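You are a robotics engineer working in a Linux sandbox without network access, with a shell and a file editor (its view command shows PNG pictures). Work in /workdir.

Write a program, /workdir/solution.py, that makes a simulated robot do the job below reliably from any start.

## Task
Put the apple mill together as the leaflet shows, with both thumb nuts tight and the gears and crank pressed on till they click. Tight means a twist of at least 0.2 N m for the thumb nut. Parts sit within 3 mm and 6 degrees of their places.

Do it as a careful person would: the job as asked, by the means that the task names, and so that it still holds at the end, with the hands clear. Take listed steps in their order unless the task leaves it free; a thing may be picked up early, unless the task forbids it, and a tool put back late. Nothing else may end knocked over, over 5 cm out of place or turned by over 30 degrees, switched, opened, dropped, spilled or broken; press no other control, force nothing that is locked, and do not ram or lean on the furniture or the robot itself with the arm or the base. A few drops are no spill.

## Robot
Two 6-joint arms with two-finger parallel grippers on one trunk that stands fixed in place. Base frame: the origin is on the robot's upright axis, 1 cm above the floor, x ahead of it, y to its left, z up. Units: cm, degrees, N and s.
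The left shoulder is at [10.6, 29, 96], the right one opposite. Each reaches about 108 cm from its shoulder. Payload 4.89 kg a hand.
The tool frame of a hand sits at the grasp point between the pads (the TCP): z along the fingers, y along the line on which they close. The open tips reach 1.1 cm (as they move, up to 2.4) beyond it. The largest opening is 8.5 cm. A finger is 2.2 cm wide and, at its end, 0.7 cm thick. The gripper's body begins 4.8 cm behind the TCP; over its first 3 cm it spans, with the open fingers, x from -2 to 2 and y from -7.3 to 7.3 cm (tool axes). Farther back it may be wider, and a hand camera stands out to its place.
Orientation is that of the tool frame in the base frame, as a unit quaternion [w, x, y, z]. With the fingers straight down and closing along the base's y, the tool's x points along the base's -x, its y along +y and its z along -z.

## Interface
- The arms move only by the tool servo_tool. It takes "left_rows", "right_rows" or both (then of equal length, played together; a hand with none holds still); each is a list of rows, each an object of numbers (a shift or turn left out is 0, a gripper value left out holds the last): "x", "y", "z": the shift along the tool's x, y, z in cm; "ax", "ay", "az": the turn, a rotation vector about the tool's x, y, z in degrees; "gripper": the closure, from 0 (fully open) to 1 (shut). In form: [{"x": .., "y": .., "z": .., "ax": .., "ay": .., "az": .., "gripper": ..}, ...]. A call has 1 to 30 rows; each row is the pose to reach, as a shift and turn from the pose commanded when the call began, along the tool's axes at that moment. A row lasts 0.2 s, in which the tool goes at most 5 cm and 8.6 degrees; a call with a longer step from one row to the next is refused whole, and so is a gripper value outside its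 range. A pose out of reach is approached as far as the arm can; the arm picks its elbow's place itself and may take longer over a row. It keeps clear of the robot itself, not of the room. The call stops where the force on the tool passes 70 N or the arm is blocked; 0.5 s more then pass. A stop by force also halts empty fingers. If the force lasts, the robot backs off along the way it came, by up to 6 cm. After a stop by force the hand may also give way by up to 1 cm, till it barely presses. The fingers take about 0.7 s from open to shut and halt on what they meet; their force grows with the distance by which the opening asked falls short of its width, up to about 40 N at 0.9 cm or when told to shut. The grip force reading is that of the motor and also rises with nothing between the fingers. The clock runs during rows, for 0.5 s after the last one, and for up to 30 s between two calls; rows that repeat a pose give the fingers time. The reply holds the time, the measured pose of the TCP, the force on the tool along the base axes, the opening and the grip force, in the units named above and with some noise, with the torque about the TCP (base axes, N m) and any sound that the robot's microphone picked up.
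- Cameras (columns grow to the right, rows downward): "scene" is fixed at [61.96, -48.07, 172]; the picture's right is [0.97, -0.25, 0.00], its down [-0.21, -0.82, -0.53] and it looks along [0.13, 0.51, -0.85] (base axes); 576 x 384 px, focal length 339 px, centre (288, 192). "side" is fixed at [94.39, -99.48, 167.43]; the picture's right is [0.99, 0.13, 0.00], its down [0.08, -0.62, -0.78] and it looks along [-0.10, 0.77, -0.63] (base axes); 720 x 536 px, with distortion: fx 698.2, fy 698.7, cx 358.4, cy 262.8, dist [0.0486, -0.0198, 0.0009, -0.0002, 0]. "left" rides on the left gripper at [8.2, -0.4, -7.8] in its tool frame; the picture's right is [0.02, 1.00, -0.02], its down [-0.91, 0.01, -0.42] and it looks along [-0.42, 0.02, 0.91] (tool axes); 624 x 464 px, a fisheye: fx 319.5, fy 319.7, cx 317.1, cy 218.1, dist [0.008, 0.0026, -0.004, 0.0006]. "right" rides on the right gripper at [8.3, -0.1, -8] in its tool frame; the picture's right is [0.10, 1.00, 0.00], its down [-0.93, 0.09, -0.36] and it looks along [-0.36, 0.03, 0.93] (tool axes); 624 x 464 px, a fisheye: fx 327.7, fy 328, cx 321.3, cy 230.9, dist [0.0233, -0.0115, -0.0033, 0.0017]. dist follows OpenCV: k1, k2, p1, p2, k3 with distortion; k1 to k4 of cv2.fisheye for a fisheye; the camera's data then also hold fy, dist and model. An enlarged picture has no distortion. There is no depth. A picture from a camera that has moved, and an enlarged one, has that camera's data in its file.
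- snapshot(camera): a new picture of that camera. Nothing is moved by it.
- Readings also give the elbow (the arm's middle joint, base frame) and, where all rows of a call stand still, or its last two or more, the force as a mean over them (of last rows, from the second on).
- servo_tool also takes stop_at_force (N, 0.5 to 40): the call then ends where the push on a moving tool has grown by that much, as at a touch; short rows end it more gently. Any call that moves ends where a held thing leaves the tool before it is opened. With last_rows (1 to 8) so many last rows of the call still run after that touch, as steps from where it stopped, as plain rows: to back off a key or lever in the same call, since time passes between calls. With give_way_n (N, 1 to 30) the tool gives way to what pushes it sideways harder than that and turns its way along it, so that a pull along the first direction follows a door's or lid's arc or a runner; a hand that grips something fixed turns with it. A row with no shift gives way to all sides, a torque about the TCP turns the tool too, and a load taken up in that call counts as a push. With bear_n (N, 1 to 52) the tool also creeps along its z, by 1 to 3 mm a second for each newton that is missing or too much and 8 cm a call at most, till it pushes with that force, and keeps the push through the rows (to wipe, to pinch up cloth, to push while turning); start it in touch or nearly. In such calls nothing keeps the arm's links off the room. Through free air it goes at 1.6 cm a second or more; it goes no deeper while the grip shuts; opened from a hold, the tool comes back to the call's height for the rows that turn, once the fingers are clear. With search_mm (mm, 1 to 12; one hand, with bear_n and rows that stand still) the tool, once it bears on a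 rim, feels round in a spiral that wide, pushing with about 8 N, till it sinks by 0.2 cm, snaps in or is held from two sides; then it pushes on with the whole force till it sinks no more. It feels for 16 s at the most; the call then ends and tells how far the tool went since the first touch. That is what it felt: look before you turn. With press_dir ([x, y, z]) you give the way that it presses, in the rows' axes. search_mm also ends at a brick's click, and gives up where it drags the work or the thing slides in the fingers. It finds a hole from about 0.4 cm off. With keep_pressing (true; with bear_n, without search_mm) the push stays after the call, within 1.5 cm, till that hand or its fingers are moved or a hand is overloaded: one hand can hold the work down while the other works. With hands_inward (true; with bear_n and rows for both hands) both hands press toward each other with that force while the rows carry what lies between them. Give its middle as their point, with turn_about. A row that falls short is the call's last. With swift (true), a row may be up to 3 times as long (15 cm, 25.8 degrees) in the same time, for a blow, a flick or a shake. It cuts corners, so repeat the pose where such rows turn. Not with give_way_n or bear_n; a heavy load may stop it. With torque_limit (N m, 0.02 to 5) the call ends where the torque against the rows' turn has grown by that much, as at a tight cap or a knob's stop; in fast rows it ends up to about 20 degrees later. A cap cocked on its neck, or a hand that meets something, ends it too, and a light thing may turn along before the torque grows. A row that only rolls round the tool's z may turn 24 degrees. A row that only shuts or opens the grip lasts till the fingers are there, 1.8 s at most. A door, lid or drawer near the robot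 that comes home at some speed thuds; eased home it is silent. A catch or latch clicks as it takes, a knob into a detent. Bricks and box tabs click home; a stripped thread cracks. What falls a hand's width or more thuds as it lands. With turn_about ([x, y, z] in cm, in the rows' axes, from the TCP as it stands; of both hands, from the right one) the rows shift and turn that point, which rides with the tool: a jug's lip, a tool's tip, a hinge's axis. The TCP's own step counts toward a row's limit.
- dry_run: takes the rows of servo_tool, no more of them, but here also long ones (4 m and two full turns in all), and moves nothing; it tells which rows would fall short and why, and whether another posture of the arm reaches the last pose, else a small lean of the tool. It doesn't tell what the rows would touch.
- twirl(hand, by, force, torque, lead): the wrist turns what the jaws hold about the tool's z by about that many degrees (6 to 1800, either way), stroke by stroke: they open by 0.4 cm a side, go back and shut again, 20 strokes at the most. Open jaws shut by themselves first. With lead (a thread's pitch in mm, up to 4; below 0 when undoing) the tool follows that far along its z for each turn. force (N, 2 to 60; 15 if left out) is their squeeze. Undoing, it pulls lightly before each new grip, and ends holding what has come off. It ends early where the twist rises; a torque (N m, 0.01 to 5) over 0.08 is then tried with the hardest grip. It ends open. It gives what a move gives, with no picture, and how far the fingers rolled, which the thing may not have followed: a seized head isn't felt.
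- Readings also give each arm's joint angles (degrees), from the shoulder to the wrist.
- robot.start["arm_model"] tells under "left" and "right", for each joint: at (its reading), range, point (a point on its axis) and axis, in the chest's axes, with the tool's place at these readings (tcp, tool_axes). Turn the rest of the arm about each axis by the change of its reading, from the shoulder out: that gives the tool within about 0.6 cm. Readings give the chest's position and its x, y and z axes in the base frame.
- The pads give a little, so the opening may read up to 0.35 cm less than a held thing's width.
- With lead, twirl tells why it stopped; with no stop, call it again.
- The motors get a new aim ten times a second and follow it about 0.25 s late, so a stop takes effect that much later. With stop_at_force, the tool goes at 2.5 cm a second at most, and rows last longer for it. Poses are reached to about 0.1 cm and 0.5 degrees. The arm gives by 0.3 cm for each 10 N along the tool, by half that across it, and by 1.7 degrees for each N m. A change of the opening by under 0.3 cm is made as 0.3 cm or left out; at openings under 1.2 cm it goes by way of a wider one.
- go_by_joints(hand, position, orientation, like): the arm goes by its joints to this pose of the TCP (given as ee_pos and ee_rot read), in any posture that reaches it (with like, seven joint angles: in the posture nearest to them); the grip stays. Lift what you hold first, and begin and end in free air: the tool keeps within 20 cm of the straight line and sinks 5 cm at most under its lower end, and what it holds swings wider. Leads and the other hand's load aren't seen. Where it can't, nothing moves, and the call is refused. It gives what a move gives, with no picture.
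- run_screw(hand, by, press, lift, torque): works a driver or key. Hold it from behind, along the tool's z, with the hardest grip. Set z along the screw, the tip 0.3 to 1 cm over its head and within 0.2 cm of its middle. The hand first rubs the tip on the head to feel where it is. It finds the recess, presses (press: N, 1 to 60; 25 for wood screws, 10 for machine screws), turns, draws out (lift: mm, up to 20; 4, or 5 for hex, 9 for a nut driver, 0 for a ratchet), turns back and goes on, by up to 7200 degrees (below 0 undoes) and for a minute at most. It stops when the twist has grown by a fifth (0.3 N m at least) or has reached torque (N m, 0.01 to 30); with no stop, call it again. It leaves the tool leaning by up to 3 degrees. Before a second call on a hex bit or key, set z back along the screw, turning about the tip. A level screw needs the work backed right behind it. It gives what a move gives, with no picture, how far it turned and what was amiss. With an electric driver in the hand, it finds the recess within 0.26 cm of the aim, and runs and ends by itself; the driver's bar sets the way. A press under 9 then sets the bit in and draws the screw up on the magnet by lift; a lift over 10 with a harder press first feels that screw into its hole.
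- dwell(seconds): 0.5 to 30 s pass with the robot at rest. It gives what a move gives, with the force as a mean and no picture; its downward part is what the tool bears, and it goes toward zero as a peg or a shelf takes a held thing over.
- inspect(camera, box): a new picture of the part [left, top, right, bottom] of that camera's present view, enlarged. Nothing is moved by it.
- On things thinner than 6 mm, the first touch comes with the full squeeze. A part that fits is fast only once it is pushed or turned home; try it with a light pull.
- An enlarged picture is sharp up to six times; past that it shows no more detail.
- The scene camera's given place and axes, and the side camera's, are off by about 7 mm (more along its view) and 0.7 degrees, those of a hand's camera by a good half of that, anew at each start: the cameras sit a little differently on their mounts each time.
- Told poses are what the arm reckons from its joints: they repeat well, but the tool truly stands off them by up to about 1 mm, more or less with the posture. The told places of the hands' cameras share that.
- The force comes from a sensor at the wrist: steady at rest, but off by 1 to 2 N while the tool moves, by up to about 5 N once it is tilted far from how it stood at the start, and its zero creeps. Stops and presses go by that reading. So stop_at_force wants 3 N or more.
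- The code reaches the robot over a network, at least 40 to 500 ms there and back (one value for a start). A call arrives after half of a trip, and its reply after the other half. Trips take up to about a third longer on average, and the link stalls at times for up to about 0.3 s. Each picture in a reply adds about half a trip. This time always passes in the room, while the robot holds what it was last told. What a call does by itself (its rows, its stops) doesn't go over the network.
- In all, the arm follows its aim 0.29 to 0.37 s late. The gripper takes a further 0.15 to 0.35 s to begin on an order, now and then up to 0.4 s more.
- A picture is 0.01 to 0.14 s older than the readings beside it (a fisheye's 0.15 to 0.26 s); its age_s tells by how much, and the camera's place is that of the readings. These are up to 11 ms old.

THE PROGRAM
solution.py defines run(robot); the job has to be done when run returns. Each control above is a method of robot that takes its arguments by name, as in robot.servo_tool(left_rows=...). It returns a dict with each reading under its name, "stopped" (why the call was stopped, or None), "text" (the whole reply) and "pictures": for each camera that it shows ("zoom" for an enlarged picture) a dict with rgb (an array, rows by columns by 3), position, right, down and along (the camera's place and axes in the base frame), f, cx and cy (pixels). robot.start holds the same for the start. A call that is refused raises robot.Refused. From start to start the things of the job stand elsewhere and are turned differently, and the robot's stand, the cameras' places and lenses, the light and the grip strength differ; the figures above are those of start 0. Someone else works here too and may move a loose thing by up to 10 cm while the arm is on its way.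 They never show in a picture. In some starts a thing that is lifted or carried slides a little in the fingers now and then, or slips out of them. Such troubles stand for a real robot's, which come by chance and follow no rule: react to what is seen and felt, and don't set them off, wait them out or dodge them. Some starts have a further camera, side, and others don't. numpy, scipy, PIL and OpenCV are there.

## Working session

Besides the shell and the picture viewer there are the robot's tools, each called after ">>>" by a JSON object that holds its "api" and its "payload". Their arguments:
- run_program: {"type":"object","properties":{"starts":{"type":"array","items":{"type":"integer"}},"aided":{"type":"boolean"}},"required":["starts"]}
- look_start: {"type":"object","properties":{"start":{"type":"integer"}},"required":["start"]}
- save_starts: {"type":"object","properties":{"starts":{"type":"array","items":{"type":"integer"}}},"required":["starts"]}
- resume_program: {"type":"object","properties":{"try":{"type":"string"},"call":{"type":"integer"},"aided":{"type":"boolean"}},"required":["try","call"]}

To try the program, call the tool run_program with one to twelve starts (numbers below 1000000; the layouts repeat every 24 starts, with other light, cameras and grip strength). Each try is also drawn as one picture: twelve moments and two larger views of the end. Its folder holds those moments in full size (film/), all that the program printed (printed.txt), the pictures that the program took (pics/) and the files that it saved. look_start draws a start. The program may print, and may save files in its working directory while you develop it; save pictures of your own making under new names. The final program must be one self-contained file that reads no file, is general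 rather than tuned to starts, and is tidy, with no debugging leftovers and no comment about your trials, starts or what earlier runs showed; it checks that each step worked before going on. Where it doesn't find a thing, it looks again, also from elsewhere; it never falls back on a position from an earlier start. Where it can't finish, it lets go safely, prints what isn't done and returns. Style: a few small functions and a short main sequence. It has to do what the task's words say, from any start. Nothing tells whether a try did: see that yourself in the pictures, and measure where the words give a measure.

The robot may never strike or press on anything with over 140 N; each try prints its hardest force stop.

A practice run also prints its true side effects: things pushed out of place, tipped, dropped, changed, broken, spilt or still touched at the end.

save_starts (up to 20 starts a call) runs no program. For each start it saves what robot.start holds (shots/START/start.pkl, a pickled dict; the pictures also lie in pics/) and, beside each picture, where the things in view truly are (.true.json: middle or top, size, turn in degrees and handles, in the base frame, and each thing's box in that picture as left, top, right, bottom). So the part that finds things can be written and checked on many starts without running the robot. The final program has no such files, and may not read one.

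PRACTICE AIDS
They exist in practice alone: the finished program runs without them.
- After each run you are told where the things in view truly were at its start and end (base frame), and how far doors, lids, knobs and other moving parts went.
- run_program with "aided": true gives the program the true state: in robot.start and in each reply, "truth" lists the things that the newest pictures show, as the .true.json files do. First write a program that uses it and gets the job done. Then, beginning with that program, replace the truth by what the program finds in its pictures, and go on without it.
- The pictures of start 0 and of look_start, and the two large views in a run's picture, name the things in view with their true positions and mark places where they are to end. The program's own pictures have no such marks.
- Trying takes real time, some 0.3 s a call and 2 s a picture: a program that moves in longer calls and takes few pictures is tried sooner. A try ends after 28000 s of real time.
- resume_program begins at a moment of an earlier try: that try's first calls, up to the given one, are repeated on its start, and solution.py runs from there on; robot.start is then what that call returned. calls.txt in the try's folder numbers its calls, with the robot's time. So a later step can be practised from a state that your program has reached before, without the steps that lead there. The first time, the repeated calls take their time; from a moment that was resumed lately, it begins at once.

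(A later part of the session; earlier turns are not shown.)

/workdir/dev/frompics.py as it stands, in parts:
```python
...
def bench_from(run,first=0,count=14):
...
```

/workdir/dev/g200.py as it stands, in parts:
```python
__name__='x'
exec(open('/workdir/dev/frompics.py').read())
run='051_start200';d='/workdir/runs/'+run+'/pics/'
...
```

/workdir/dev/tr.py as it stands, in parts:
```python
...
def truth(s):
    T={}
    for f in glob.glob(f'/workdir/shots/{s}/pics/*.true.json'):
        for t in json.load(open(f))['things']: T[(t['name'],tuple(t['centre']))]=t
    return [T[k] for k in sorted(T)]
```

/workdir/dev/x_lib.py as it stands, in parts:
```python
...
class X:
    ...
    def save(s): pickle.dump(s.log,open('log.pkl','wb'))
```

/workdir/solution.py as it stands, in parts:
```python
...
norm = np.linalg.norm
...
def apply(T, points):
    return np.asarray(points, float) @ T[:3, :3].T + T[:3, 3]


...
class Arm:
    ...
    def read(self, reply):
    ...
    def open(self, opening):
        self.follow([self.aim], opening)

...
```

```bash
cd /workdir; cat > dev/regress.py <<'EOF'
__name__='x'
exec(open('/workdir/dev/frompics.py').read())
for run in sys.argv[1:]:
    b=bench_from(run);TR=truth(int(run.split('start')[1]))
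    e=[(min((norm(apply(x.pose,x.shape.middle)[:2]-t['centre'][:2]) for x in b.things if x.kind.name==t['name'].replace('mill ','')),default=99),t['name']) for t in TR]
    print(run,len(b.things),'worst %.1f %s'%max(e),flush=True)
EOF
export OMP_NUM_THREADS=1; python3 dev/regress.py 045_start156 045_start172 045_start168 051_start200 & python3 dev/regress.py 045_start178 045_start158 045_start177 051_start205; wait
grep -nE "#dbg|log\(|checkpoint|pickle|open\(['\"]|truth" solution.py | grep -v "np.log" | head; md5sum solution.py; cp solution.py dev/solution_057.py; rm -rf dev/src_057; cp -r src dev/src_057
```

```text
045_start178 18 worst 0.2 roller rest
045_start156 18 worst 0.1 pulp dish
045_start158 18 worst 0.1 bearing bar
045_start172 18 worst 0.3 long roller
045_start177 18 worst 0.3 long roller
045_start168 18 worst 0.2 long roller
051_start205 17 worst 0.1 long roller
051_start200 18 worst 0.2 scraper board
a83789b91d68e014bee9af7b11d9e4b9  solution.py
```

>>> {"api": "run_program", "payload": {"starts": [224,229,216,220,232,238]}}

```text
start 224: the program ran to its end; ended at 1356 s after 453 calls; force stops 0; side effects: none; picture: runs/057_start224/film.png
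truly, at the start (base frame, cm): mill frame middle [88.8, 19.9, 81.3], turned 96.0 degrees; pulp dish middle [59.9, 40.0, 76.4], turned -173.0 degrees; long roller middle [71.9, 42.1, 78.1], turned -163.0 degrees; short roller middle [80.9, 43.6, 78.1], turned -163.0 degrees; scraper board middle [58.8, 49.5, 78.5], turned -98.0 degrees; bearing bar middle [71.4, -22.2, 74.8], turned -157.0 degrees; scraper board middle [56.8, 57.3, 78.5], turned -101.0 degrees; bearing bar middle [94.3, -21.6, 74.8], turned -99.0 degrees; hopper middle [91.2, -4.0, 78.4], turned 31.0 degrees; finger guard middle [69.0, 68.5, 75.3], turned -176.0 degrees; large gear middle [83.5, -27.7, 75.6], turned -106.0 degrees; small gear middle [65.6, 18.8, 75.6], turned 32.0 degrees; crank middle [63.6, 0.6, 75.4], turned -6.0 degrees; thumb nut middle [75.7, -13.9, 75.2], turned -157.0 degrees; thumb nut middle [66.1, 26.0, 75.2], turned 162.0 degrees
truly, at the end (base frame, cm): mill frame middle [69.7, -0.4, 81.3], turned -170.0 degrees; pulp dish middle [70.0, -1.5, 77.8], turned 10.0 degrees; long roller middle [66.8, -0.6, 85.6], turned -170.0 degrees; short roller middle [72.7, -0.6, 85.6], turned -170.0 degrees; scraper board middle [63.4, -2.8, 86.5], turned -170.0 degrees; bearing bar middle [71.2, -8.6, 86.9], turned -170.0 degrees; scraper board middle [76.4, -0.5, 86.5], turned -170.0 degrees; bearing bar middle [68.7, 5.4, 86.9], turned -170.0 degrees; hopper middle [70.0, -1.6, 92.9], turned 11.0 degrees; finger guard middle [69.9, -1.6, 97.0], turned -169.0 degrees; large gear middle [65.4, 7.2, 85.6], turned 10.0 degrees; small gear middle [71.1, 8.3, 85.6], turned 11.0 degrees; crank middle [64.4, 11.5, 82.6], turned -170.0 degrees; thumb nut middle [71.2, -8.6, 88.5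], turned 160.0 degrees; thumb nut middle [68.6, 5.3, 88.5], turned 171.0 degrees
Mishap: the fingers missed the large gear.
The mill is put together.

start 229: the program ran to its end; ended at 1410 s after 497 calls; force stops 0; side effects: none; picture: runs/057_start229/film.png
truly, at the start (base frame, cm): mill frame middle [95.0, -30.4, 81.6], turned 90.0 degrees; pulp dish middle [77.9, -8.7, 76.7], turned -88.0 degrees; long roller middle [83.7, -56.7, 78.5], turned -89.0 degrees; short roller middle [84.7, -47.7, 78.5], turned -89.0 degrees; scraper board middle [80.7, 4.5, 78.8], turned -87.0 degrees; bearing bar middle [87.7, -78.2, 75.1], turned 129.0 degrees; scraper board middle [84.5, 10.9, 78.8], turned -91.0 degrees; bearing bar middle [69.7, -74.9, 75.1], turned -93.0 degrees; hopper middle [103.3, -0.5, 78.7], turned -144.0 degrees; finger guard middle [94.5, 16.8, 75.6], turned -37.0 degrees; large gear middle [69.2, -26.7, 75.9], turned -172.0 degrees; small gear middle [64.4, -51.9, 75.9], turned -80.0 degrees; crank middle [94.2, -67.7, 75.7], turned 2.0 degrees; thumb nut middle [74.7, -19.0, 75.5], turned -122.0 degrees; thumb nut middle [59.5, -70.9, 75.5], turned 154.0 degrees; roller rest middle [85.3, -52.3, 76.6], turned -89.0 degrees
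truly, at the end (base frame, cm): mill frame middle [78.5, -27.3, 81.6], turned 2.0 degrees; pulp dish middle [78.5, -26.1, 78.1], turned -179.0 degrees; long roller middle [81.4, -27.6, 86.0], turned 1.0 degrees; short roller middle [75.6, -26.7, 86.0], turned 2.0 degrees; scraper board middle [71.9, -26.3, 86.8], turned 2.0 degrees; bearing bar middle [78.7, -33.2, 87.2], turned -179.0 degrees; scraper board middle [85.1, -26.0, 86.8], turned 2.0 degrees; bearing bar middle [78.3, -19.0, 87.2], turned -178.0 degrees; hopper middle [78.5, -26.2, 93.2], turned -178.0 degrees; finger guard middle [78.5, -26.1, 97.3], turned 2.0 degrees; large gear middle [81.6, -35.5, 86.0], turned 1.0 degrees; small gear middle [75.9, -35.7, 86.0], turned -178.0 degrees; crank middle [81.7, -39.9, 83.0], turned 1.0 degrees; thumb nut middle [78.3, -19.0, 88.8], turned -175.0 degrees; thumb nut middle [78.7, -33.2, 88.8], turned 120.0 degrees
Mishap: the crank is not where it was.
Mishap: the finger guard slipped out of the fingers.
The mill is put together.

start 216: the program ran to its end; ended at 1708 s after 556 calls; force stops 0; side effects: none; picture: runs/057_start216/film.png
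truly, at the start (base frame, cm): mill frame middle [82.0, 11.0, 80.1], turned -84.0 degrees; pulp dish middle [72.5, 29.6, 75.3], turned 100.0 degrees; long roller middle [91.0, 36.8, 77.0], turned -7.0 degrees; short roller middle [82.2, 39.0, 77.0], turned -7.0 degrees; scraper board middle [63.9, 40.7, 77.4], turned -68.0 degrees; bearing bar middle [87.6, -20.6, 73.6], turned 5.0 degrees; scraper board middle [63.4, 48.4, 77.4], turned -61.0 degrees; bearing bar middle [82.4, -30.9, 73.6], turned -130.0 degrees; hopper middle [88.5, -8.5, 77.3], turned -179.0 degrees; finger guard middle [67.0, 57.9, 74.1], turned 174.0 degrees; large gear middle [66.5, -18.3, 74.4], turned 68.0 degrees; small gear middle [64.6, 1.3, 74.4], turned 30.0 degrees; crank middle [109.3, -26.4, 74.2], turned -127.0 degrees; thumb nut middle [61.9, 21.4, 74.0], turned -86.0 degrees; thumb nut middle [70.4, -34.7, 74.0], turned 68.0 degrees; roller rest middle [86.9, 39.0, 75.1], turned -7.0 degrees
truly, at the end (base frame, cm): mill frame middle [70.4, 7.2, 80.1], turned 3.0 degrees; pulp dish middle [70.4, 8.4, 76.7], turned 3.0 degrees; long roller middle [73.3, 7.0, 84.5], turned 3.0 degrees; short roller middle [67.5, 7.7, 84.5], turned 3.0 degrees; scraper board middle [63.8, 8.2, 85.4], turned 3.0 degrees; bearing bar middle [70.0, 15.6, 85.8], turned 3.0 degrees; scraper board middle [76.9, 8.8, 85.4], turned 3.0 degrees; bearing bar middle [70.7, 1.4, 85.8], turned 3.0 degrees; hopper middle [70.4, 8.6, 91.8], turned 3.0 degrees; finger guard middle [70.3, 8.6, 95.8], turned -177.0 degrees; large gear middle [73.7, -0.9, 84.5], turned -177.0 degrees; small gear middle [67.9, -1.3, 84.5], turned -177.0 degrees; crank middle [74.1, -5.2, 81.5], turned 3.0 degrees; thumb nut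 middle [70.0, 15.6, 87.4], turned -44.0 degrees; thumb nut middle [70.7, 1.4, 87.4], turned 72.0 degrees
Mishap: the small gear slipped out of the fingers.
Mishap: the pulp dish slipped out of the fingers.
Mishap: the short roller slipped out of the fingers.
The mill is put together.

start 220: the program ran to its end; ended at 1456 s after 522 calls; force stops 0; side effects: none; picture: runs/057_start220/film.png
truly, at the start (base frame, cm): mill frame middle [83.2, 18.6, 80.6], turned -75.0 degrees; pulp dish middle [62.3, 34.6, 75.7], turned 9.0 degrees; long roller middle [97.3, 41.3, 77.4], turned -76.0 degrees; short roller middle [96.2, 50.3, 77.4], turned -76.0 degrees; scraper board middle [60.6, 44.7, 77.8], turned -70.0 degrees; bearing bar middle [102.2, -10.0, 74.0], turned 2.0 degrees; scraper board middle [70.7, 54.5, 77.8], turned -77.0 degrees; bearing bar middle [93.3, -22.6, 74.0], turned 153.0 degrees; hopper middle [90.6, -0.4, 77.7], turned 14.0 degrees; finger guard middle [87.3, 60.2, 74.5], turned 6.0 degrees; large gear middle [78.5, -30.8, 74.8], turned -159.0 degrees; small gear middle [73.4, -4.7, 74.8], turned 139.0 degrees; crank middle [75.5, -14.4, 74.6], turned -28.0 degrees; thumb nut middle [77.3, 39.0, 74.4], turned 156.0 degrees; thumb nut middle [68.3, 20.4, 74.4], turned -102.0 degrees
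truly, at the end (base frame, cm): mill frame middle [73.8, 20.5, 80.6], turned -34.0 degrees; pulp dish middle [74.5, 21.5, 77.1], turned -34.0 degrees; long roller middle [76.0, 18.5, 84.9], turned -34.0 degrees; short roller middle [71.9, 22.7, 84.9], turned -34.0 degrees; scraper board middle [79.9, 17.8, 85.8], turned -34.0 degrees; bearing bar middle [78.5, 27.4, 86.2], turned -34.0 degrees; scraper board middle [69.1, 25.2, 85.8], turned -34.0 degrees; bearing bar middle [70.5, 15.7, 86.2], turned 146.0 degrees; hopper middle [74.5, 21.6, 92.2], turned -34.0 degrees; finger guard middle [74.5, 21.6, 96.2], turned -34.0 degrees; large gear middle [71.6, 12.0, 84.9], turned -34.0 degrees; small gear middle [66.8, 15.2, 84.9], turned 153.0 degrees; crank middle [69.2, 8.3, 81.9], turned -34.0 degrees; thumb nut middle [70.5, 15.7, 87.8], turned 96.0 degrees; thumb nut middle [78.5, 27.4, 87.8], turned -128.0 degrees
Mishap: the short roller slipped out of the fingers.
Mishap: the fingers missed the hopper.
The mill is put together.

start 232: the program ran to its end; ended at 1221 s after 374 calls; force stops 0; side effects: none; picture: runs/057_start232/film.png
truly, at the start (base frame, cm): mill frame middle [83.8, -2.4, 81.9], turned -6.0 degrees; pulp dish middle [63.1, 2.5, 77.0], turned -55.0 degrees; long roller middle [78.7, -30.9, 78.8], turned -90.0 degrees; short roller middle [79.9, -21.9, 78.8], turned -90.0 degrees; scraper board middle [66.4, 27.9, 79.1], turned -108.0 degrees; bearing bar middle [91.9, -37.6, 75.4], turned 20.0 degrees; scraper board middle [68.9, 34.2, 79.1], turned -92.0 degrees; bearing bar middle [62.5, -45.3, 75.4], turned 164.0 degrees; hopper middle [95.1, 22.8, 79.0], turned 87.0 degrees; finger guard middle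 [73.3, 42.2, 75.9], turned -178.0 degrees; large gear middle [58.5, -31.7, 76.2], turned 10.0 degrees; small gear middle [78.4, 22.7, 76.2], turned -98.0 degrees; crank middle [77.6, -41.5, 76.0], turned 152.0 degrees; thumb nut middle [63.6, -21.0, 75.8], turned -120.0 degrees; thumb nut middle [55.3, -18.0, 75.8], turned 163.0 degrees; roller rest middle [80.4, -26.5, 76.9], turned -90.0 degrees
truly, at the end (base frame, cm): mill frame middle [66.2, -2.4, 81.9], turned -6.0 degrees; pulp dish middle [66.4, -1.2, 78.4], turned 173.0 degrees; long roller middle [69.1, -3.1, 86.3], turned -7.0 degrees; short roller middle [63.4, -1.4, 86.3], turned -7.0 degrees; scraper board middle [72.9, -1.9, 87.1], turned -6.0 degrees; bearing bar middle [67.1, 5.9, 87.6], turned -7.0 degrees; scraper board middle [59.8, -0.4, 87.1], turned -6.0 degrees; bearing bar middle [65.6, -8.2, 87.6], turned 174.0 degrees; hopper middle [66.4, -1.1, 93.5], turned -7.0 degrees; finger guard middle [66.4, -1.1, 97.6], turned 173.0 degrees; large gear middle [68.2, -11.0, 86.3], turned -7.0 degrees; small gear middle [62.4, -10.3, 86.3], turned 173.0 degrees; crank middle [67.7, -15.3, 83.3], turned -7.0 degrees; thumb nut middle [65.6, -8.2, 89.2], turned -124.0 degrees; thumb nut middle [67.1, 5.9, 89.2], turned 151.0 degrees
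The mill is put together.

start 238: the program ran to its end; ended at 1222 s after 401 calls; force stops 0; side effects: none; picture: runs/057_start238/film.png
truly, at the start (base frame, cm): mill frame middle [82.2, -0.5, 81.1], turned -82.0 degrees; pulp dish middle [63.6, 20.3, 76.2], turned -103.0 degrees; long roller middle [85.7, -26.9, 77.9], turned -98.0 degrees; short roller middle [88.1, -18.1, 77.9], turned -98.0 degrees; scraper board middle [65.7, 28.9, 78.3], turned -96.0 degrees; bearing bar middle [90.4, -36.0, 74.6], turned 10.0 degrees; scraper board middle [67.9, 37.3, 78.3], turned -98.0 degrees; bearing bar middle [87.8, -44.9, 74.6], turned -153.0 degrees; hopper middle [86.8, 24.4, 78.2], turned -1.0 degrees; finger guard middle [81.0, 45.8, 75.1], turned 91.0 degrees; large gear middle [63.9, -3.3, 75.4], turned 70.0 degrees; small gear middle [61.4, -16.8, 75.4], turned -28.0 degrees; crank middle [65.4, -32.8, 75.2], turned -120.0 degrees; thumb nut middle [57.2, -3.6, 75.0], turned 62.0 degrees; thumb nut middle [60.7, -50.0, 75.0], turned -28.0 degrees
truly, at the end (base frame, cm): mill frame middle [71.1, 6.8, 81.1], turned -29.0 degrees; pulp dish middle [71.7, 7.8, 77.6], turned -29.0 degrees; long roller middle [73.5, 5.0, 85.4], turned -29.0 degrees; short roller middle [68.9, 8.7, 85.4], turned -29.0 degrees; scraper board middle [77.5, 4.7, 86.3], turned -29.0 degrees; bearing bar middle [75.1, 14.1, 86.7], turned -29.0 degrees; scraper board middle [65.9, 11.0, 86.3], turned -29.0 degrees; bearing bar middle [68.3, 1.6, 86.7], turned 151.0 degrees; hopper middle [71.6, 7.9, 92.7], turned 152.0 degrees; finger guard middle [71.7, 7.9, 96.8], turned -28.0 degrees; large gear middle [69.6, -1.9, 85.4], turned -29.0 degrees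; small gear middle [64.6, 0.8, 85.4], turned -29.0 degrees; crank middle [67.6, -5.7, 82.4], turned -29.0 degrees; thumb nut middle [75.1, 14.1, 88.3], turned -28.0 degrees; thumb nut middle [68.3, 1.6, 88.3], turned 7.0 degrees
The mill is put together.
```

```bash
cd /workdir && md5sum solution.py && wc -l solution.py && cat dev/judge.py && ls runs | tail -12
```

```text
a83789b91d68e014bee9af7b11d9e4b9  solution.py
2105 solution.py
# judge.py RUN...: each part's true offset from its seat, from the last truths in the shots (aided runs), or from pasted text on stdin
import sys,re,glob,pickle,numpy as np
def seatmid():
    return {'pulp dish':[(0,0,3.675)],'long roller':[(2.9,-1.6,11.47)],'short roller':[(-2.9,-.55,11.47)],'scraper board':[(6.6,0,12.375),(-6.6,0,12.375)],'bearing bar':[(0,7.1,12.75),(0,-7.1,12.75)],
    'thumb nut':[(0,7.1,14.35),(0,-7.1,14.35)],'hopper':[(0,0,18.75)],'finger guard':[(0,0,22.8)],'large gear':[(2.9,-9.55,11.47)],'small gear':[(-2.9,-9.55,11.47)],'crank':[(2.9,-13.9,8.47)]}
for l in sys.stdin:
    T=[(m[1],np.array(eval(m[2])),float(m[3])) for m in re.finditer(r'([a-z][a-z ]+) middle (\[.*?\]), turned (-?[\d.]+)',l)]
    if not T: continue
    _,c,y=T[0];a=np.radians(y);R=np.array([[np.cos(a),-np.sin(a),0],[np.sin(a),np.cos(a),0],[0,0,1]]);out=[]
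    for n,p,yaw in T[1:]:
        if n in seatmid():
            q=(p-c)@R+(0,-1.25,7.15);e=min((q-s for s in seatmid()[n]),key=np.linalg.norm);out.append((round(float(np.linalg.norm(e)),2),n,e.round(2).tolist(),round((yaw-y+90)%180-90)))
    print(l.split(':')[0],len(out),sorted(out)[::-1][:3],'turn',max(abs(o[3]) for o in out if 'nut' not in o[1] and 'gear' not in o[1]))
051_start207
051_start209
052_start205
054_start36
055_start36
056_start200
057_start216
057_start220
057_start224
057_start229
057_start232
057_start238
```

>>> {"api": "run_program", "payload": {"starts": [225,226,228,230,234,236]}}

```text
start 225: the program ran to its end; ended at 1866 s after 622 calls; force stops 0; side effects: none; picture: runs/058_start225/film.png
truly, at the start (base frame, cm): mill frame middle [82.0, 15.7, 81.8], turned -81.0 degrees; pulp dish middle [70.6, 33.5, 77.0], turned -151.0 degrees; long roller middle [97.2, 39.1, 78.7], turned -47.0 degrees; short roller middle [91.9, 46.4, 78.7], turned -47.0 degrees; scraper board middle [66.8, 42.2, 79.1], turned -65.0 degrees; bearing bar middle [104.2, -28.6, 75.3], turned 156.0 degrees; scraper board middle [68.7, 50.5, 79.1], turned -86.0 degrees; bearing bar middle [101.6, -18.8, 75.3], turned 25.0 degrees; hopper middle [99.3, -3.7, 79.0], turned 22.0 degrees; finger guard middle [79.5, 65.6, 75.8], turned -62.0 degrees; large gear middle [87.7, -24.9, 76.1], turned 9.0 degrees; small gear middle [79.9, -8.0, 76.1], turned -57.0 degrees; crank middle [77.3, -34.0, 75.9], turned 49.0 degrees; thumb nut middle [65.1, 10.1, 75.7], turned -35.0 degrees; thumb nut middle [77.0, -17.3, 75.7], turned 73.0 degrees
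truly, at the end (base frame, cm): mill frame middle [77.0, 20.4, 81.8], turned -149.0 degrees; pulp dish middle [77.6, 19.4, 78.4], turned -149.0 degrees; long roller middle [74.3, 19.3, 86.2], turned -149.0 degrees; short roller middle [79.8, 21.3, 86.2], turned -149.0 degrees; scraper board middle [72.0, 16.0, 87.1], turned -149.0 degrees; bearing bar middle [81.3, 13.3, 87.5], turned -149.0 degrees; scraper board middle [83.2, 22.8, 87.1], turned -149.0 degrees; bearing bar middle [74.0, 25.5, 87.5], turned 31.0 degrees; hopper middle [77.7, 19.4, 93.5], turned 31.0 degrees; finger guard middle [77.8, 19.4, 97.5], turned -149.0 degrees; large gear middle [70.3, 26.1, 86.2], turned -149.0 degrees; small gear middle [75.2, 29.0, 86.2], turned 31.0 degrees; crank middle [68.0, 29.8, 83.2], turned -149.0 degrees; thumb nut middle [74.0, 25.5, 89.1], turned -11.0 degrees; thumb nut middle [81.3, 13.3, 89.1], turned 101.0 degrees
Mishap: the fingers missed the pulp dish.
Mishap: the small gear slipped out of the fingers.
Mishap: the crank slipped out of the fingers.
Mishap: the hopper slipped out of the fingers.
The mill is put together.

start 226: the program ran to its end; ended at 1183 s after 402 calls; force stops 0; side effects: none; picture: runs/058_start226/film.png
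truly, at the start (base frame, cm): mill frame middle [83.5, -8.3, 82.0], turned -92.0 degrees; pulp dish middle [77.2, 11.5, 77.2], turned 23.0 degrees; long roller middle [87.5, -34.4, 78.9], turned -100.0 degrees; short roller middle [90.2, -25.7, 78.9], turned -100.0 degrees; scraper board middle [70.9, 18.7, 79.3], turned -82.0 degrees; bearing bar middle [64.2, -41.8, 75.5], turned -97.0 degrees; scraper board middle [74.2, 27.0, 79.3], turned -84.0 degrees; bearing bar middle [96.8, -53.5, 75.5], turned -76.0 degrees; hopper middle [102.9, 18.9, 79.2], turned 60.0 degrees; finger guard middle [94.6, 41.2, 76.0], turned 36.0 degrees; large gear middle [67.4, -13.9, 76.3], turned -98.0 degrees; small gear middle [71.1, -34.8, 76.3], turned -93.0 degrees; crank middle [80.5, -51.4, 76.1], turned 161.0 degrees; thumb nut middle [64.6, -28.2, 75.9], turned 122.0 degrees; thumb nut middle [63.5, -2.1, 75.9], turned -32.0 degrees
truly, at the end (base frame, cm): mill frame middle [73.4, 5.9, 82.0], turned 7.0 degrees; pulp dish middle [73.2, 7.1, 78.6], turned 7.0 degrees; long roller middle [76.3, 5.8, 86.4], turned 6.0 degrees; short roller middle [70.4, 6.3, 86.4], turned 7.0 degrees; scraper board middle [66.7, 6.4, 87.3], turned -173.0 degrees; bearing bar middle [72.4, 14.3, 87.7], turned 6.0 degrees; scraper board middle [79.8, 7.9, 87.3], turned 7.0 degrees; bearing bar middle [74.1, 0.1, 87.7], turned 7.0 degrees; hopper middle [73.2, 7.1, 93.7], turned 6.0 degrees; finger guard middle [73.2, 7.1, 97.7], turned 6.0 degrees; large gear middle [77.2, -2.1, 86.4], turned 6.0 degrees; small gear middle [71.5, -2.6, 86.4], turned -173.0 degrees; crank middle [77.7, -6.4, 83.4], turned 6.0 degrees; thumb nut middle [72.4, 14.2, 89.3], turned 111.0 degrees; thumb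 nut middle [74.0, 0.1, 89.3], turned -32.0 degrees
The mill is put together.

start 228: the program ran to its end; ended at 1448 s after 463 calls; force stops 0; side effects: none; picture: runs/058_start228/film.png
truly, at the start (base frame, cm): mill frame middle [82.3, 10.1, 81.0], turned -81.0 degrees; pulp dish middle [73.0, 30.3, 76.1], turned -75.0 degrees; long roller middle [90.2, 47.0, 77.8], turned 110.0 degrees; short roller middle [92.3, 38.1, 77.8], turned 110.0 degrees; scraper board middle [64.9, 39.6, 78.2], turned -92.0 degrees; bearing bar middle [74.5, -39.3, 74.4], turned -100.0 degrees; scraper board middle [62.3, 45.0, 78.2], turned -81.0 degrees; bearing bar middle [98.4, -39.9, 74.4], turned -98.0 degrees; hopper middle [93.4, -12.0, 78.1], turned 9.0 degrees; finger guard middle [94.0, 30.0, 74.9], turned 6.0 degrees; large gear middle [85.3, -32.7, 75.2], turned 90.0 degrees; small gear middle [99.9, 7.1, 75.2], turned -77.0 degrees; crank middle [74.3, -23.4, 75.0], turned 24.0 degrees; thumb nut middle [63.8, 1.4, 74.8], turned 54.0 degrees; thumb nut middle [75.6, -6.1, 74.8], turned 70.0 degrees; roller rest middle [90.2, 42.3, 75.9], turned 110.0 degrees
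truly, at the end (base frame, cm): mill frame middle [74.4, 15.9, 81.0], turned -37.0 degrees; pulp dish middle [75.1, 16.9, 77.5], turned -37.0 degrees; long roller middle [76.5, 13.8, 85.3], turned -37.0 degrees; short roller middle [72.6, 18.2, 85.3], turned -37.0 degrees; scraper board middle [80.5, 12.9, 86.2], turned -37.0 degrees; bearing bar middle [79.4, 22.6, 86.6], turned -37.0 degrees; scraper board middle [69.9, 20.8, 86.2], turned -37.0 degrees; bearing bar middle [70.9, 11.2, 86.6], turned -37.0 degrees; hopper middle [75.3, 16.9, 92.6], turned -37.0 degrees; finger guard middle [75.2, 16.9, 96.6], turned -37.0 degrees; large gear middle [71.8, 7.5, 85.3], turned 143.0 degrees; small gear middle [67.2, 11.0, 85.3], turned 143.0 degrees; crank middle [69.3, 4.0, 82.3], turned -37.0 degrees; thumb nut middle [79.4, 22.6, 88.2], turned 32.0 degrees; thumb nut middle [70.9, 11.2, 88.2], turned 21.0 degrees
Mishap: the crank slipped out of the fingers.
The mill is put together.

start 230: the program ran to its end; ended at 1891 s after 649 calls; force stops 0; side effects: none; picture: runs/058_start230/film.png
truly, at the start (base frame, cm): mill frame middle [87.1, 0.0, 81.4], turned -94.0 degrees; pulp dish middle [68.7, 16.2, 76.5], turned -67.0 degrees; long roller middle [94.6, 24.6, 78.3], turned 15.0 degrees; short roller middle [85.6, 23.4, 78.3], turned 15.0 degrees; scraper board middle [72.3, 29.0, 78.6], turned -70.0 degrees; bearing bar middle [87.4, -38.4, 74.9], turned 21.0 degrees; scraper board middle [71.9, 34.2, 78.6], turned -88.0 degrees; bearing bar middle [73.1, -47.6, 74.9], turned 179.0 degrees; hopper middle [93.4, -25.2, 78.5], turned 169.0 degrees; finger guard middle [74.9, 46.4, 75.4], turned -9.0 degrees; large gear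 middle [106.1, -38.4, 75.7], turned 4.0 degrees; small gear middle [75.7, -31.4, 75.7], turned -35.0 degrees; crank middle [75.1, -23.4, 75.5], turned -149.0 degrees; thumb nut middle [76.7, 17.6, 75.3], turned 43.0 degrees; thumb nut middle [64.8, -9.1, 75.3], turned 49.0 degrees
truly, at the end (base frame, cm): mill frame middle [76.2, -6.7, 81.4], turned -19.0 degrees; pulp dish middle [76.7, -5.6, 77.9], turned 161.0 degrees; long roller middle [78.9, -8.0, 85.8], turned -19.0 degrees; short roller middle [73.8, -5.1, 85.7], turned -19.0 degrees; scraper board middle [82.9, -7.6, 86.6], turned -19.0 degrees; bearing bar middle [78.9, 1.2, 87.0], turned -18.0 degrees; scraper board middle [70.4, -3.3, 86.6], turned -19.0 degrees; bearing bar middle [74.3, -12.2, 87.0], turned 161.0 degrees; hopper middle [76.6, -5.4, 93.0], turned 162.0 degrees; finger guard middle [76.5, -5.4, 97.1], turned -18.0 degrees; large gear middle [76.3, -15.4, 85.7], turned 161.0 degrees; small gear middle [70.9, -13.7, 85.7], turned 161.0 degrees; crank middle [74.9, -19.6, 82.7], turned -19.0 degrees; thumb nut middle [74.3, -12.2, 88.6], turned -76.0 degrees; thumb nut middle [78.9, 1.2, 88.6], turned 84.0 degrees
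Mishap: the thumb nut slipped out of the fingers.
Mishap: the thumb nut slipped out of the fingers.
Mishap: the thumb nut slipped out of the fingers.
Mishap: the thumb nut slipped out of the fingers.
The mill is put together.

start 234: the program ran to its end; ended at 1489 s after 505 calls; force stops 0; side effects: none; picture: runs/058_start234/film.png
truly, at the start (base frame, cm): mill frame middle [78.7, -4.8, 81.1], turned -88.0 degrees; pulp dish middle [64.1, 15.1, 76.2], turned -93.0 degrees; long roller middle [84.3, -31.4, 77.9], turned -97.0 degrees; short roller middle [86.5, -22.6, 77.9], turned -97.0 degrees; scraper board middle [62.2, 25.0, 78.3], turned -74.0 degrees; bearing bar middle [93.0, -42.2, 74.5], turned 30.0 degrees; scraper board middle [67.5, 35.1, 78.3], turned -65.0 degrees; bearing bar middle [79.4, -50.7, 74.5], turned 8.0 degrees; hopper middle [84.2, 21.6, 78.2], turned 10.0 degrees; finger guard middle [86.3, 44.9, 75.0], turned -96.0 degrees; large gear middle [67.8, -41.2, 75.3], turned -1.0 degrees; small gear middle [66.5, -30.9, 75.3], turned 60.0 degrees; crank middle [61.4, -20.5, 75.1], turned -108.0 degrees; thumb nut middle [60.9, -50.2, 74.9], turned -1.0 degrees; thumb nut middle [80.9, 10.0, 74.9], turned 75.0 degrees; roller rest middle [86.5, -27.2, 76.0], turned -97.0 degrees
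truly, at the end (base frame, cm): mill frame middle [70.0, -9.5, 81.1], turned -166.0 degrees; pulp dish middle [70.4, -10.6, 77.6], turned -166.0 degrees; long roller middle [67.1, -9.8, 85.4], turned -166.0 degrees; short roller middle [73.0, -9.4, 85.4], turned -166.0 degrees; scraper board middle [63.9, -12.3, 86.3], turned -166.0 degrees; bearing bar middle [68.7, -3.8, 86.7], turned 14.0 degrees; scraper board middle [76.8, -9.2, 86.3], turned -166.0 degrees; bearing bar middle [72.0, -17.6, 86.7], turned 13.0 degrees; hopper middle [70.4, -10.8, 92.7], turned 14.0 degrees; finger guard middle [70.3, -10.7, 96.7], turned 14.0 degrees; large gear middle [65.2, -2.2, 85.4], turned -166.0 degrees; small gear middle [70.9, -0.6, 85.4], turned -166.0 degrees; crank middle [64.2, 2.1, 82.4], turned -166.0 degrees; thumb nut middle [72.0, -17.6, 88.3], turned 23.0 degrees
Mishap: the fingers missed the crank.
Mishap: the bearing bar slipped out of the fingers.
Mishap: the bearing bar slipped out of the fingers.
The mill is put together.

start 236: the program ran to its end; ended at 1280 s after 416 calls; force stops 0; side effects: none; picture: runs/058_start236/film.png
truly, at the start (base frame, cm): mill frame middle [84.2, 4.4, 81.7], turned -94.0 degrees; pulp dish middle [65.5, 17.6, 76.8], turned -99.0 degrees; long roller middle [82.5, -23.9, 78.5], turned -97.0 degrees; short roller middle [84.7, -15.1, 78.5], turned -97.0 degrees; scraper board middle [71.7, 31.2, 78.9], turned -54.0 degrees; bearing bar middle [88.8, -32.2, 75.2], turned 23.0 degrees; scraper board middle [67.0, 41.9, 78.9], turned -88.0 degrees; bearing bar middle [77.2, -40.3, 75.2], turned 90.0 degrees; hopper middle [97.0, 33.5, 78.8], turned 88.0 degrees; finger guard middle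 [80.7, 49.2, 75.7], turned -177.0 degrees; large gear middle [61.1, -11.0, 76.0], turned -32.0 degrees; small gear middle [66.8, -23.3, 76.0], turned 13.0 degrees; crank middle [70.2, -33.5, 75.8], turned 67.0 degrees; thumb nut middle [79.4, 21.2, 75.6], turned -80.0 degrees; thumb nut middle [62.7, 2.1, 75.6], turned 71.0 degrees
truly, at the end (base frame, cm): mill frame middle [75.3, 12.9, 81.7], turned -148.0 degrees; pulp dish middle [76.0, 11.9, 78.2], turned -148.0 degrees; long roller middle [72.7, 11.7, 86.0], turned -148.0 degrees; short roller middle [78.1, 13.8, 86.0], turned -148.0 degrees; scraper board middle [70.4, 8.4, 86.9], turned -148.0 degrees; bearing bar middle [72.3, 17.8, 87.3], turned 32.0 degrees; scraper board middle [81.5, 15.3, 86.9], turned -148.0 degrees; bearing bar middle [79.8, 5.8, 87.3], turned -148.0 degrees; hopper middle [75.9, 11.9, 93.3], turned 32.0 degrees; finger guard middle [76.0, 11.9, 97.4], turned -148.0 degrees; large gear middle [68.5, 18.4, 86.0], turned -148.0 degrees; small gear middle [73.3, 21.5, 86.0], turned -148.0 degrees; crank middle [66.1, 22.0, 83.0], turned -148.0 degrees; thumb nut middle [72.2, 17.9, 88.9], turned -53.0 degrees; thumb nut middle [79.7, 5.8, 88.9], turned 111.0 degrees
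The mill is put together.
```

```bash
cd /workdir && python3 dev/judge.py <<'EOF'
225: mill frame middle [77.0, 20.4, 81.8], turned -149.0 degrees; pulp dish middle [77.6, 19.4, 78.4], turned -149.0 degrees; long roller middle [74.3, 19.3, 86.2], turned -149.0 degrees; short roller middle [79.8, 21.3, 86.2], turned -149.0 degrees; scraper board middle [72.0, 16.0, 87.1], turned -149.0 degrees; bearing bar middle [81.3, 13.3, 87.5], turned -149.0 degrees; scraper board middle [83.2, 22.8, 87.1], turned -149.0 degrees; bearing bar middle [74.0, 25.5, 87.5], turned 31.0 degrees; hopper middle [77.7, 19.4, 93.5], turned 31.0 degrees; finger guard middle [77.8, 19.4, 97.5], turned -149.0 degrees; large gear middle [70.3, 26.1, 86.2], turned -149.0 degrees; small gear middle [75.2, 29.0, 86.2], turned 31.0 degrees; crank middle [68.0, 29.8, 83.2], turned -149.0 degrees; thumb nut middle [74.0, 25.5, 89.1], turned -11.0 degrees; thumb nut middle [81.3, 13.3, 89.1], turned 101.0 degrees
226: mill frame middle [73.4, 5.9, 82.0], turned 7.0 degrees; pulp dish middle [73.2, 7.1, 78.6], turned 7.0 degrees; long roller middle [76.3, 5.8, 86.4], turned 6.0 degrees; short roller middle [70.4, 6.3, 86.4], turned 7.0 degrees; scraper board middle [66.7, 6.4, 87.3], turned -173.0 degrees; bearing bar middle [72.4, 14.3, 87.7], turned 6.0 degrees; scraper board middle [79.8, 7.9, 87.3], turned 7.0 degrees; bearing bar middle [74.1, 0.1, 87.7], turned 7.0 degrees; hopper middle [73.2, 7.1, 93.7], turned 6.0 degrees; finger guard middle [73.2, 7.1, 97.7], turned 6.0 degrees; large gear middle [77.2, -2.1, 86.4], turned 6.0 degrees; small gear middle [71.5, -2.6, 86.4], turned -173.0 degrees; crank middle [77.7, -6.4, 83.4], turned 6.0 degrees; thumb nut middle [72.4, 14.2, 89.3], turned 111.0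 degrees; thumb nut middle [74.0, 0.1, 89.3], turned -32.0 degrees
228: mill frame middle [74.4, 15.9, 81.0], turned -37.0 degrees; pulp dish middle [75.1, 16.9, 77.5], turned -37.0 degrees; long roller middle [76.5, 13.8, 85.3], turned -37.0 degrees; short roller middle [72.6, 18.2, 85.3], turned -37.0 degrees; scraper board middle [80.5, 12.9, 86.2], turned -37.0 degrees; bearing bar middle [79.4, 22.6, 86.6], turned -37.0 degrees; scraper board middle [69.9, 20.8, 86.2], turned -37.0 degrees; bearing bar middle [70.9, 11.2, 86.6], turned -37.0 degrees; hopper middle [75.3, 16.9, 92.6], turned -37.0 degrees; finger guard middle [75.2, 16.9, 96.6], turned -37.0 degrees; large gear middle [71.8, 7.5, 85.3], turned 143.0 degrees; small gear middle [67.2, 11.0, 85.3], turned 143.0 degrees; crank middle [69.3, 4.0, 82.3], turned -37.0 degrees; thumb nut middle [79.4, 22.6, 88.2], turned 32.0 degrees; thumb nut middle [70.9, 11.2, 88.2], turned 21.0 degrees
230: mill frame middle [76.2, -6.7, 81.4], turned -19.0 degrees; pulp dish middle [76.7, -5.6, 77.9], turned 161.0 degrees; long roller middle [78.9, -8.0, 85.8], turned -19.0 degrees; short roller middle [73.8, -5.1, 85.7], turned -19.0 degrees; scraper board middle [82.9, -7.6, 86.6], turned -19.0 degrees; bearing bar middle [78.9, 1.2, 87.0], turned -18.0 degrees; scraper board middle [70.4, -3.3, 86.6], turned -19.0 degrees; bearing bar middle [74.3, -12.2, 87.0], turned 161.0 degrees; hopper middle [76.6, -5.4, 93.0], turned 162.0 degrees; finger guard middle [76.5, -5.4, 97.1], turned -18.0 degrees; large gear middle [76.3, -15.4, 85.7], turned 161.0 degrees; small gear middle [70.9, -13.7, 85.7], turned 161.0 degrees; crank middle [74.9, -19.6, 82.7], turned -19.0 degrees; thumb nut middle [74.3, -12.2, 88.6], turned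 -76.0 degrees; thumb nut middle [78.9, 1.2, 88.6], turned 84.0 degrees
234: mill frame middle [70.0, -9.5, 81.1], turned -166.0 degrees; pulp dish middle [70.4, -10.6, 77.6], turned -166.0 degrees; long roller middle [67.1, -9.8, 85.4], turned -166.0 degrees; short roller middle [73.0, -9.4, 85.4], turned -166.0 degrees; scraper board middle [63.9, -12.3, 86.3], turned -166.0 degrees; bearing bar middle [68.7, -3.8, 86.7], turned 14.0 degrees; scraper board middle [76.8, -9.2, 86.3], turned -166.0 degrees; bearing bar middle [72.0, -17.6, 86.7], turned 13.0 degrees; hopper middle [70.4, -10.8, 92.7], turned 14.0 degrees; finger guard middle [70.3, -10.7, 96.7], turned 14.0 degrees; large gear middle [65.2, -2.2, 85.4], turned -166.0 degrees; small gear middle [70.9, -0.6, 85.4], turned -166.0 degrees; crank middle [64.2, 2.1, 82.4], turned -166.0 degrees; thumb nut middle [72.0, -17.6, 88.3], turned 23.0 degrees
236: mill frame middle [75.3, 12.9, 81.7], turned -148.0 degrees; pulp dish middle [76.0, 11.9, 78.2], turned -148.0 degrees; long roller middle [72.7, 11.7, 86.0], turned -148.0 degrees; short roller middle [78.1, 13.8, 86.0], turned -148.0 degrees; scraper board middle [70.4, 8.4, 86.9], turned -148.0 degrees; bearing bar middle [72.3, 17.8, 87.3], turned 32.0 degrees; scraper board middle [81.5, 15.3, 86.9], turned -148.0 degrees; bearing bar middle [79.8, 5.8, 87.3], turned -148.0 degrees; hopper middle [75.9, 11.9, 93.3], turned 32.0 degrees; finger guard middle [76.0, 11.9, 97.4], turned -148.0 degrees; large gear middle [68.5, 18.4, 86.0], turned -148.0 degrees; small gear middle [73.3, 21.5, 86.0], turned -148.0 degrees; crank middle [66.1, 22.0, 83.0], turned -148.0 degrees; thumb nut middle [72.2, 17.9, 88.9], turned -53.0 degrees; thumb nut middle [79.7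, 5.8, 88.9], turned 111.0 degrees
EOF
ls runs/058_start234 runs/058_start234/film; for r in runs/057_* runs/058_*; do echo $r $(grep -c twirl $r/calls.txt) $(grep -ci click $r/calls.txt); done; grep -n twirl runs/058_start234/calls.txt | cut -c1-400; tail -5 runs/058_start234/calls.txt | cut -c1-300
```

```text
225 14 [(0.18, 'finger guard', [-0.17, 0.02, 0.05], 0), (0.15, 'scraper board', [0.05, -0.11, 0.07], 0), (0.14, 'hopper', [-0.08, -0.03, 0.1], 0)] turn 0
226 14 [(0.17, 'large gear', [-0.1, -0.1, 0.08], -1), (0.17, 'crank', [-0.13, -0.08, 0.08], -1), (0.15, 'thumb nut', [-0.11, 0.02, 0.1], -39)] turn 1
228 14 [(0.2, 'crank', [0.19, 0.08, -0.02], 0), (0.15, 'hopper', [0.12, 0.09, -0.0], 0), (0.11, 'small gear', [0.1, 0.05, -0.02], 0)] turn 0
230 14 [(0.17, 'small gear', [0.17, -0.04, -0.02], 0), (0.17, 'finger guard', [-0.14, 0.08, 0.05], 1), (0.13, 'pulp dish', [0.11, -0.05, -0.02], 0)] turn 1
234 13 [(0.17, 'small gear', [-0.13, -0.12, -0.02], 0), (0.15, 'pulp dish', [-0.12, -0.09, -0.02], 0), (0.13, 'scraper board', [-0.07, 0.1, -0.02], 0)] turn 1
236 14 [(0.12, 'bearing bar', [-0.05, 0.1, -0.0], 0), (0.1, 'crank', [0.08, 0.06, -0.02], 0), (0.09, 'hopper', [0.02, -0.08, -0.0], 0)] turn 0
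runs/058_start234:
calls.txt
film
film.png
pics
printed.txt
solution.py

runs/058_start234/film:
00_0s.png
01_44s.png
02_101s.png
03_150s.png
04_243s.png
05_310s.png
06_433s.png
07_544s.png
08_755s.png
09_1178s.png
10_1313s.png
11_1489s.png
runs/057_start216 6 0
runs/057_start220 6 0
runs/057_start224 6 0
runs/057_start229 6 0
runs/057_start232 6 0
runs/057_start238 6 0
runs/058_start225 6 0
runs/058_start226 6 0
runs/058_start228 6 0
runs/058_start230 6 0
runs/058_start234 6 0
runs/058_start236 6 0
324:324 849.4 s twirl
325:325 917.0 s twirl
326:326 943.2 s twirl
348:348 1050.8 s twirl
349:349 1118.6 s twirl
350:350 1154.3 s twirl
501 1478.7 s servo_tool
502 1480.5 s servo_tool
503 1480.6 s snapshot
504 1487.5 s servo_tool
505 1489.1 s servo_tool
```

View /workdir/runs/058_start234/film.png

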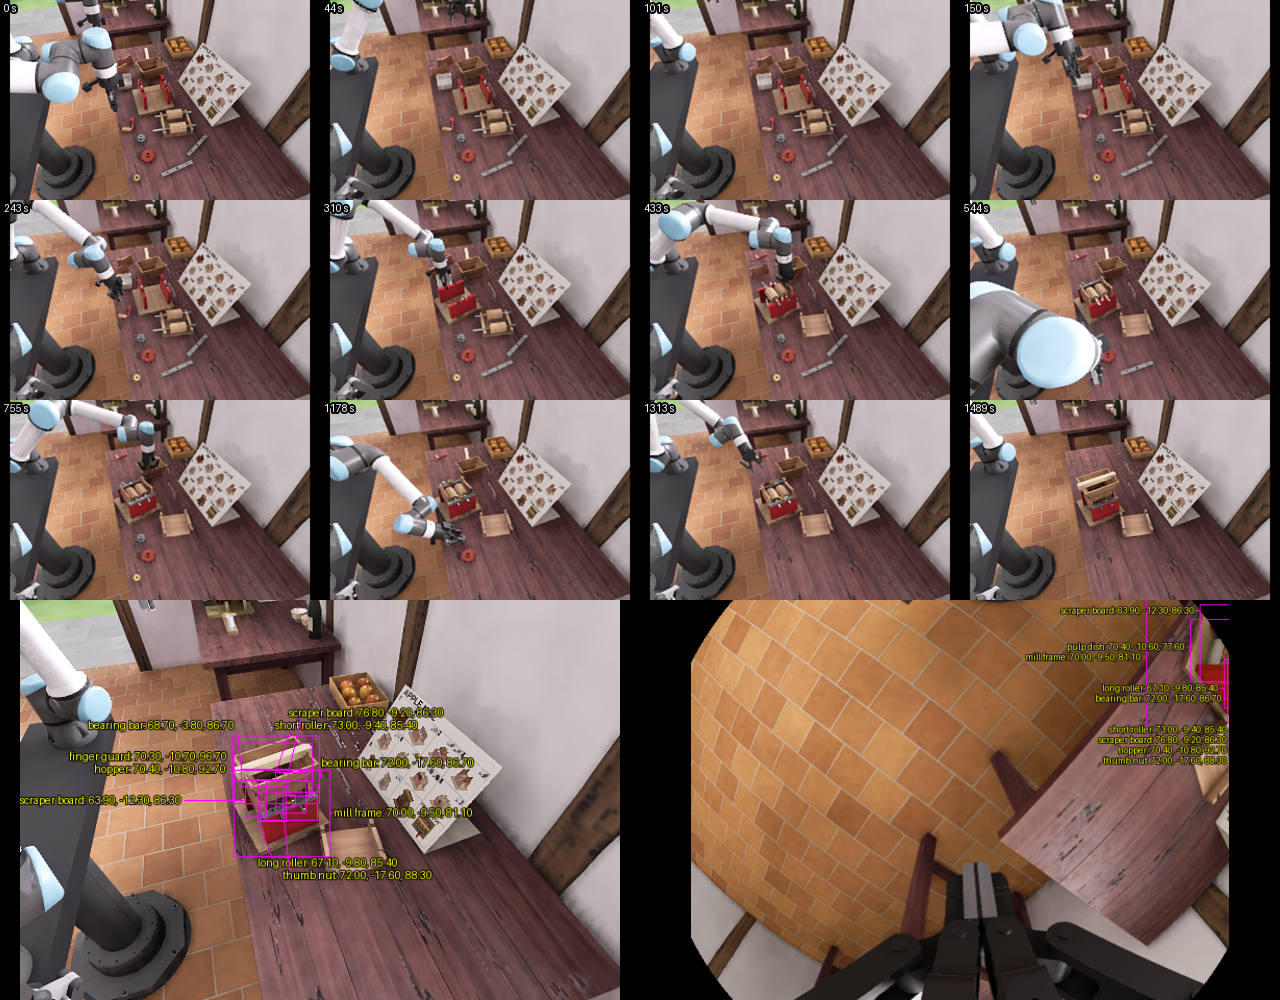

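```bash
cd /workdir && ls runs/058_start234/pics | grep png | tail -14; python3 - <<'EOF'
from PIL import Image
import glob
a=Image.open('runs/058_start234/film/10_1313s.png'); print(a.size)
w,h=a.size
crop=a.crop((int(w*.33),int(h*.33),int(w*.53),int(h*.65))).resize((640,640),Image.LANCZOS)
p=sorted(glob.glob('runs/058_start234/pics/*.png'))[-8:]
S=Image.new('RGB',(640+4*312,640))
S.paste(crop,(0,0))
for i,f in enumerate(p):
    S.paste(Image.open(f).convert('RGB').resize((312,232)),(640+312*(i%4),40+300*(i//4)))
S.save('/tmp/n234.png')
ends=sorted(glob.glob('runs/05[78]_start*'))
S=Image.new('RGB',(4*480,3*300))
for i,r in enumerate(ends):
    f=sorted(glob.glob(r+'/film/*.png'))[-1]
    S.paste(Image.open(f).convert('RGB').resize((480,300)),(480*(i%4),300*(i//4)))
S.save('/tmp/ends.png'); print(ends)
EOF
for r in runs/057_* runs/058_*; do echo "== $r $(md5sum < $r/solution.py | cut -c1-8)"; cat $r/printed.txt; done
```

```text
494_left.png
496_left.png
499_left.png
518_left.png
521_left.png
527_left.png
529_left.png
534_left.png
537_left.png
539_left.png
546_left.png
548_left.png
550_left.png
555_left.png
(640, 400)
['runs/057_start216', 'runs/057_start220', 'runs/057_start224', 'runs/057_start229', 'runs/057_start232', 'runs/057_start238', 'runs/058_start225', 'runs/058_start226', 'runs/058_start228', 'runs/058_start230', 'runs/058_start234', 'runs/058_start236']
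== runs/057_start216 a83789b9
Mishap: the small gear slipped out of the fingers.
Mishap: the pulp dish slipped out of the fingers.
Mishap: the short roller slipped out of the fingers.
The mill is put together.
== runs/057_start220 a83789b9
Mishap: the short roller slipped out of the fingers.
Mishap: the fingers missed the hopper.
The mill is put together.
== runs/057_start224 a83789b9
Mishap: the fingers missed the large gear.
The mill is put together.
== runs/057_start229 a83789b9
Mishap: the crank is not where it was.
Mishap: the finger guard slipped out of the fingers.
The mill is put together.
== runs/057_start232 a83789b9
The mill is put together.
== runs/057_start238 a83789b9
The mill is put together.
== runs/058_start225 a83789b9
Mishap: the fingers missed the pulp dish.
Mishap: the small gear slipped out of the fingers.
Mishap: the crank slipped out of the fingers.
Mishap: the hopper slipped out of the fingers.
The mill is put together.
== runs/058_start226 a83789b9
The mill is put together.
== runs/058_start228 a83789b9
Mishap: the crank slipped out of the fingers.
The mill is put together.
== runs/058_start230 a83789b9
Mishap: the thumb nut slipped out of the fingers.
Mishap: the thumb nut slipped out of the fingers.
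Mishap: the thumb nut slipped out of the fingers.
Mishap: the thumb nut slipped out of the fingers.
The mill is put together.
== runs/058_start234 a83789b9
Mishap: the fingers missed the crank.
Mishap: the bearing bar slipped out of the fingers.
Mishap: the bearing bar slipped out of the fingers.
The mill is put together.
== runs/058_start236 a83789b9
The mill is put together.
```

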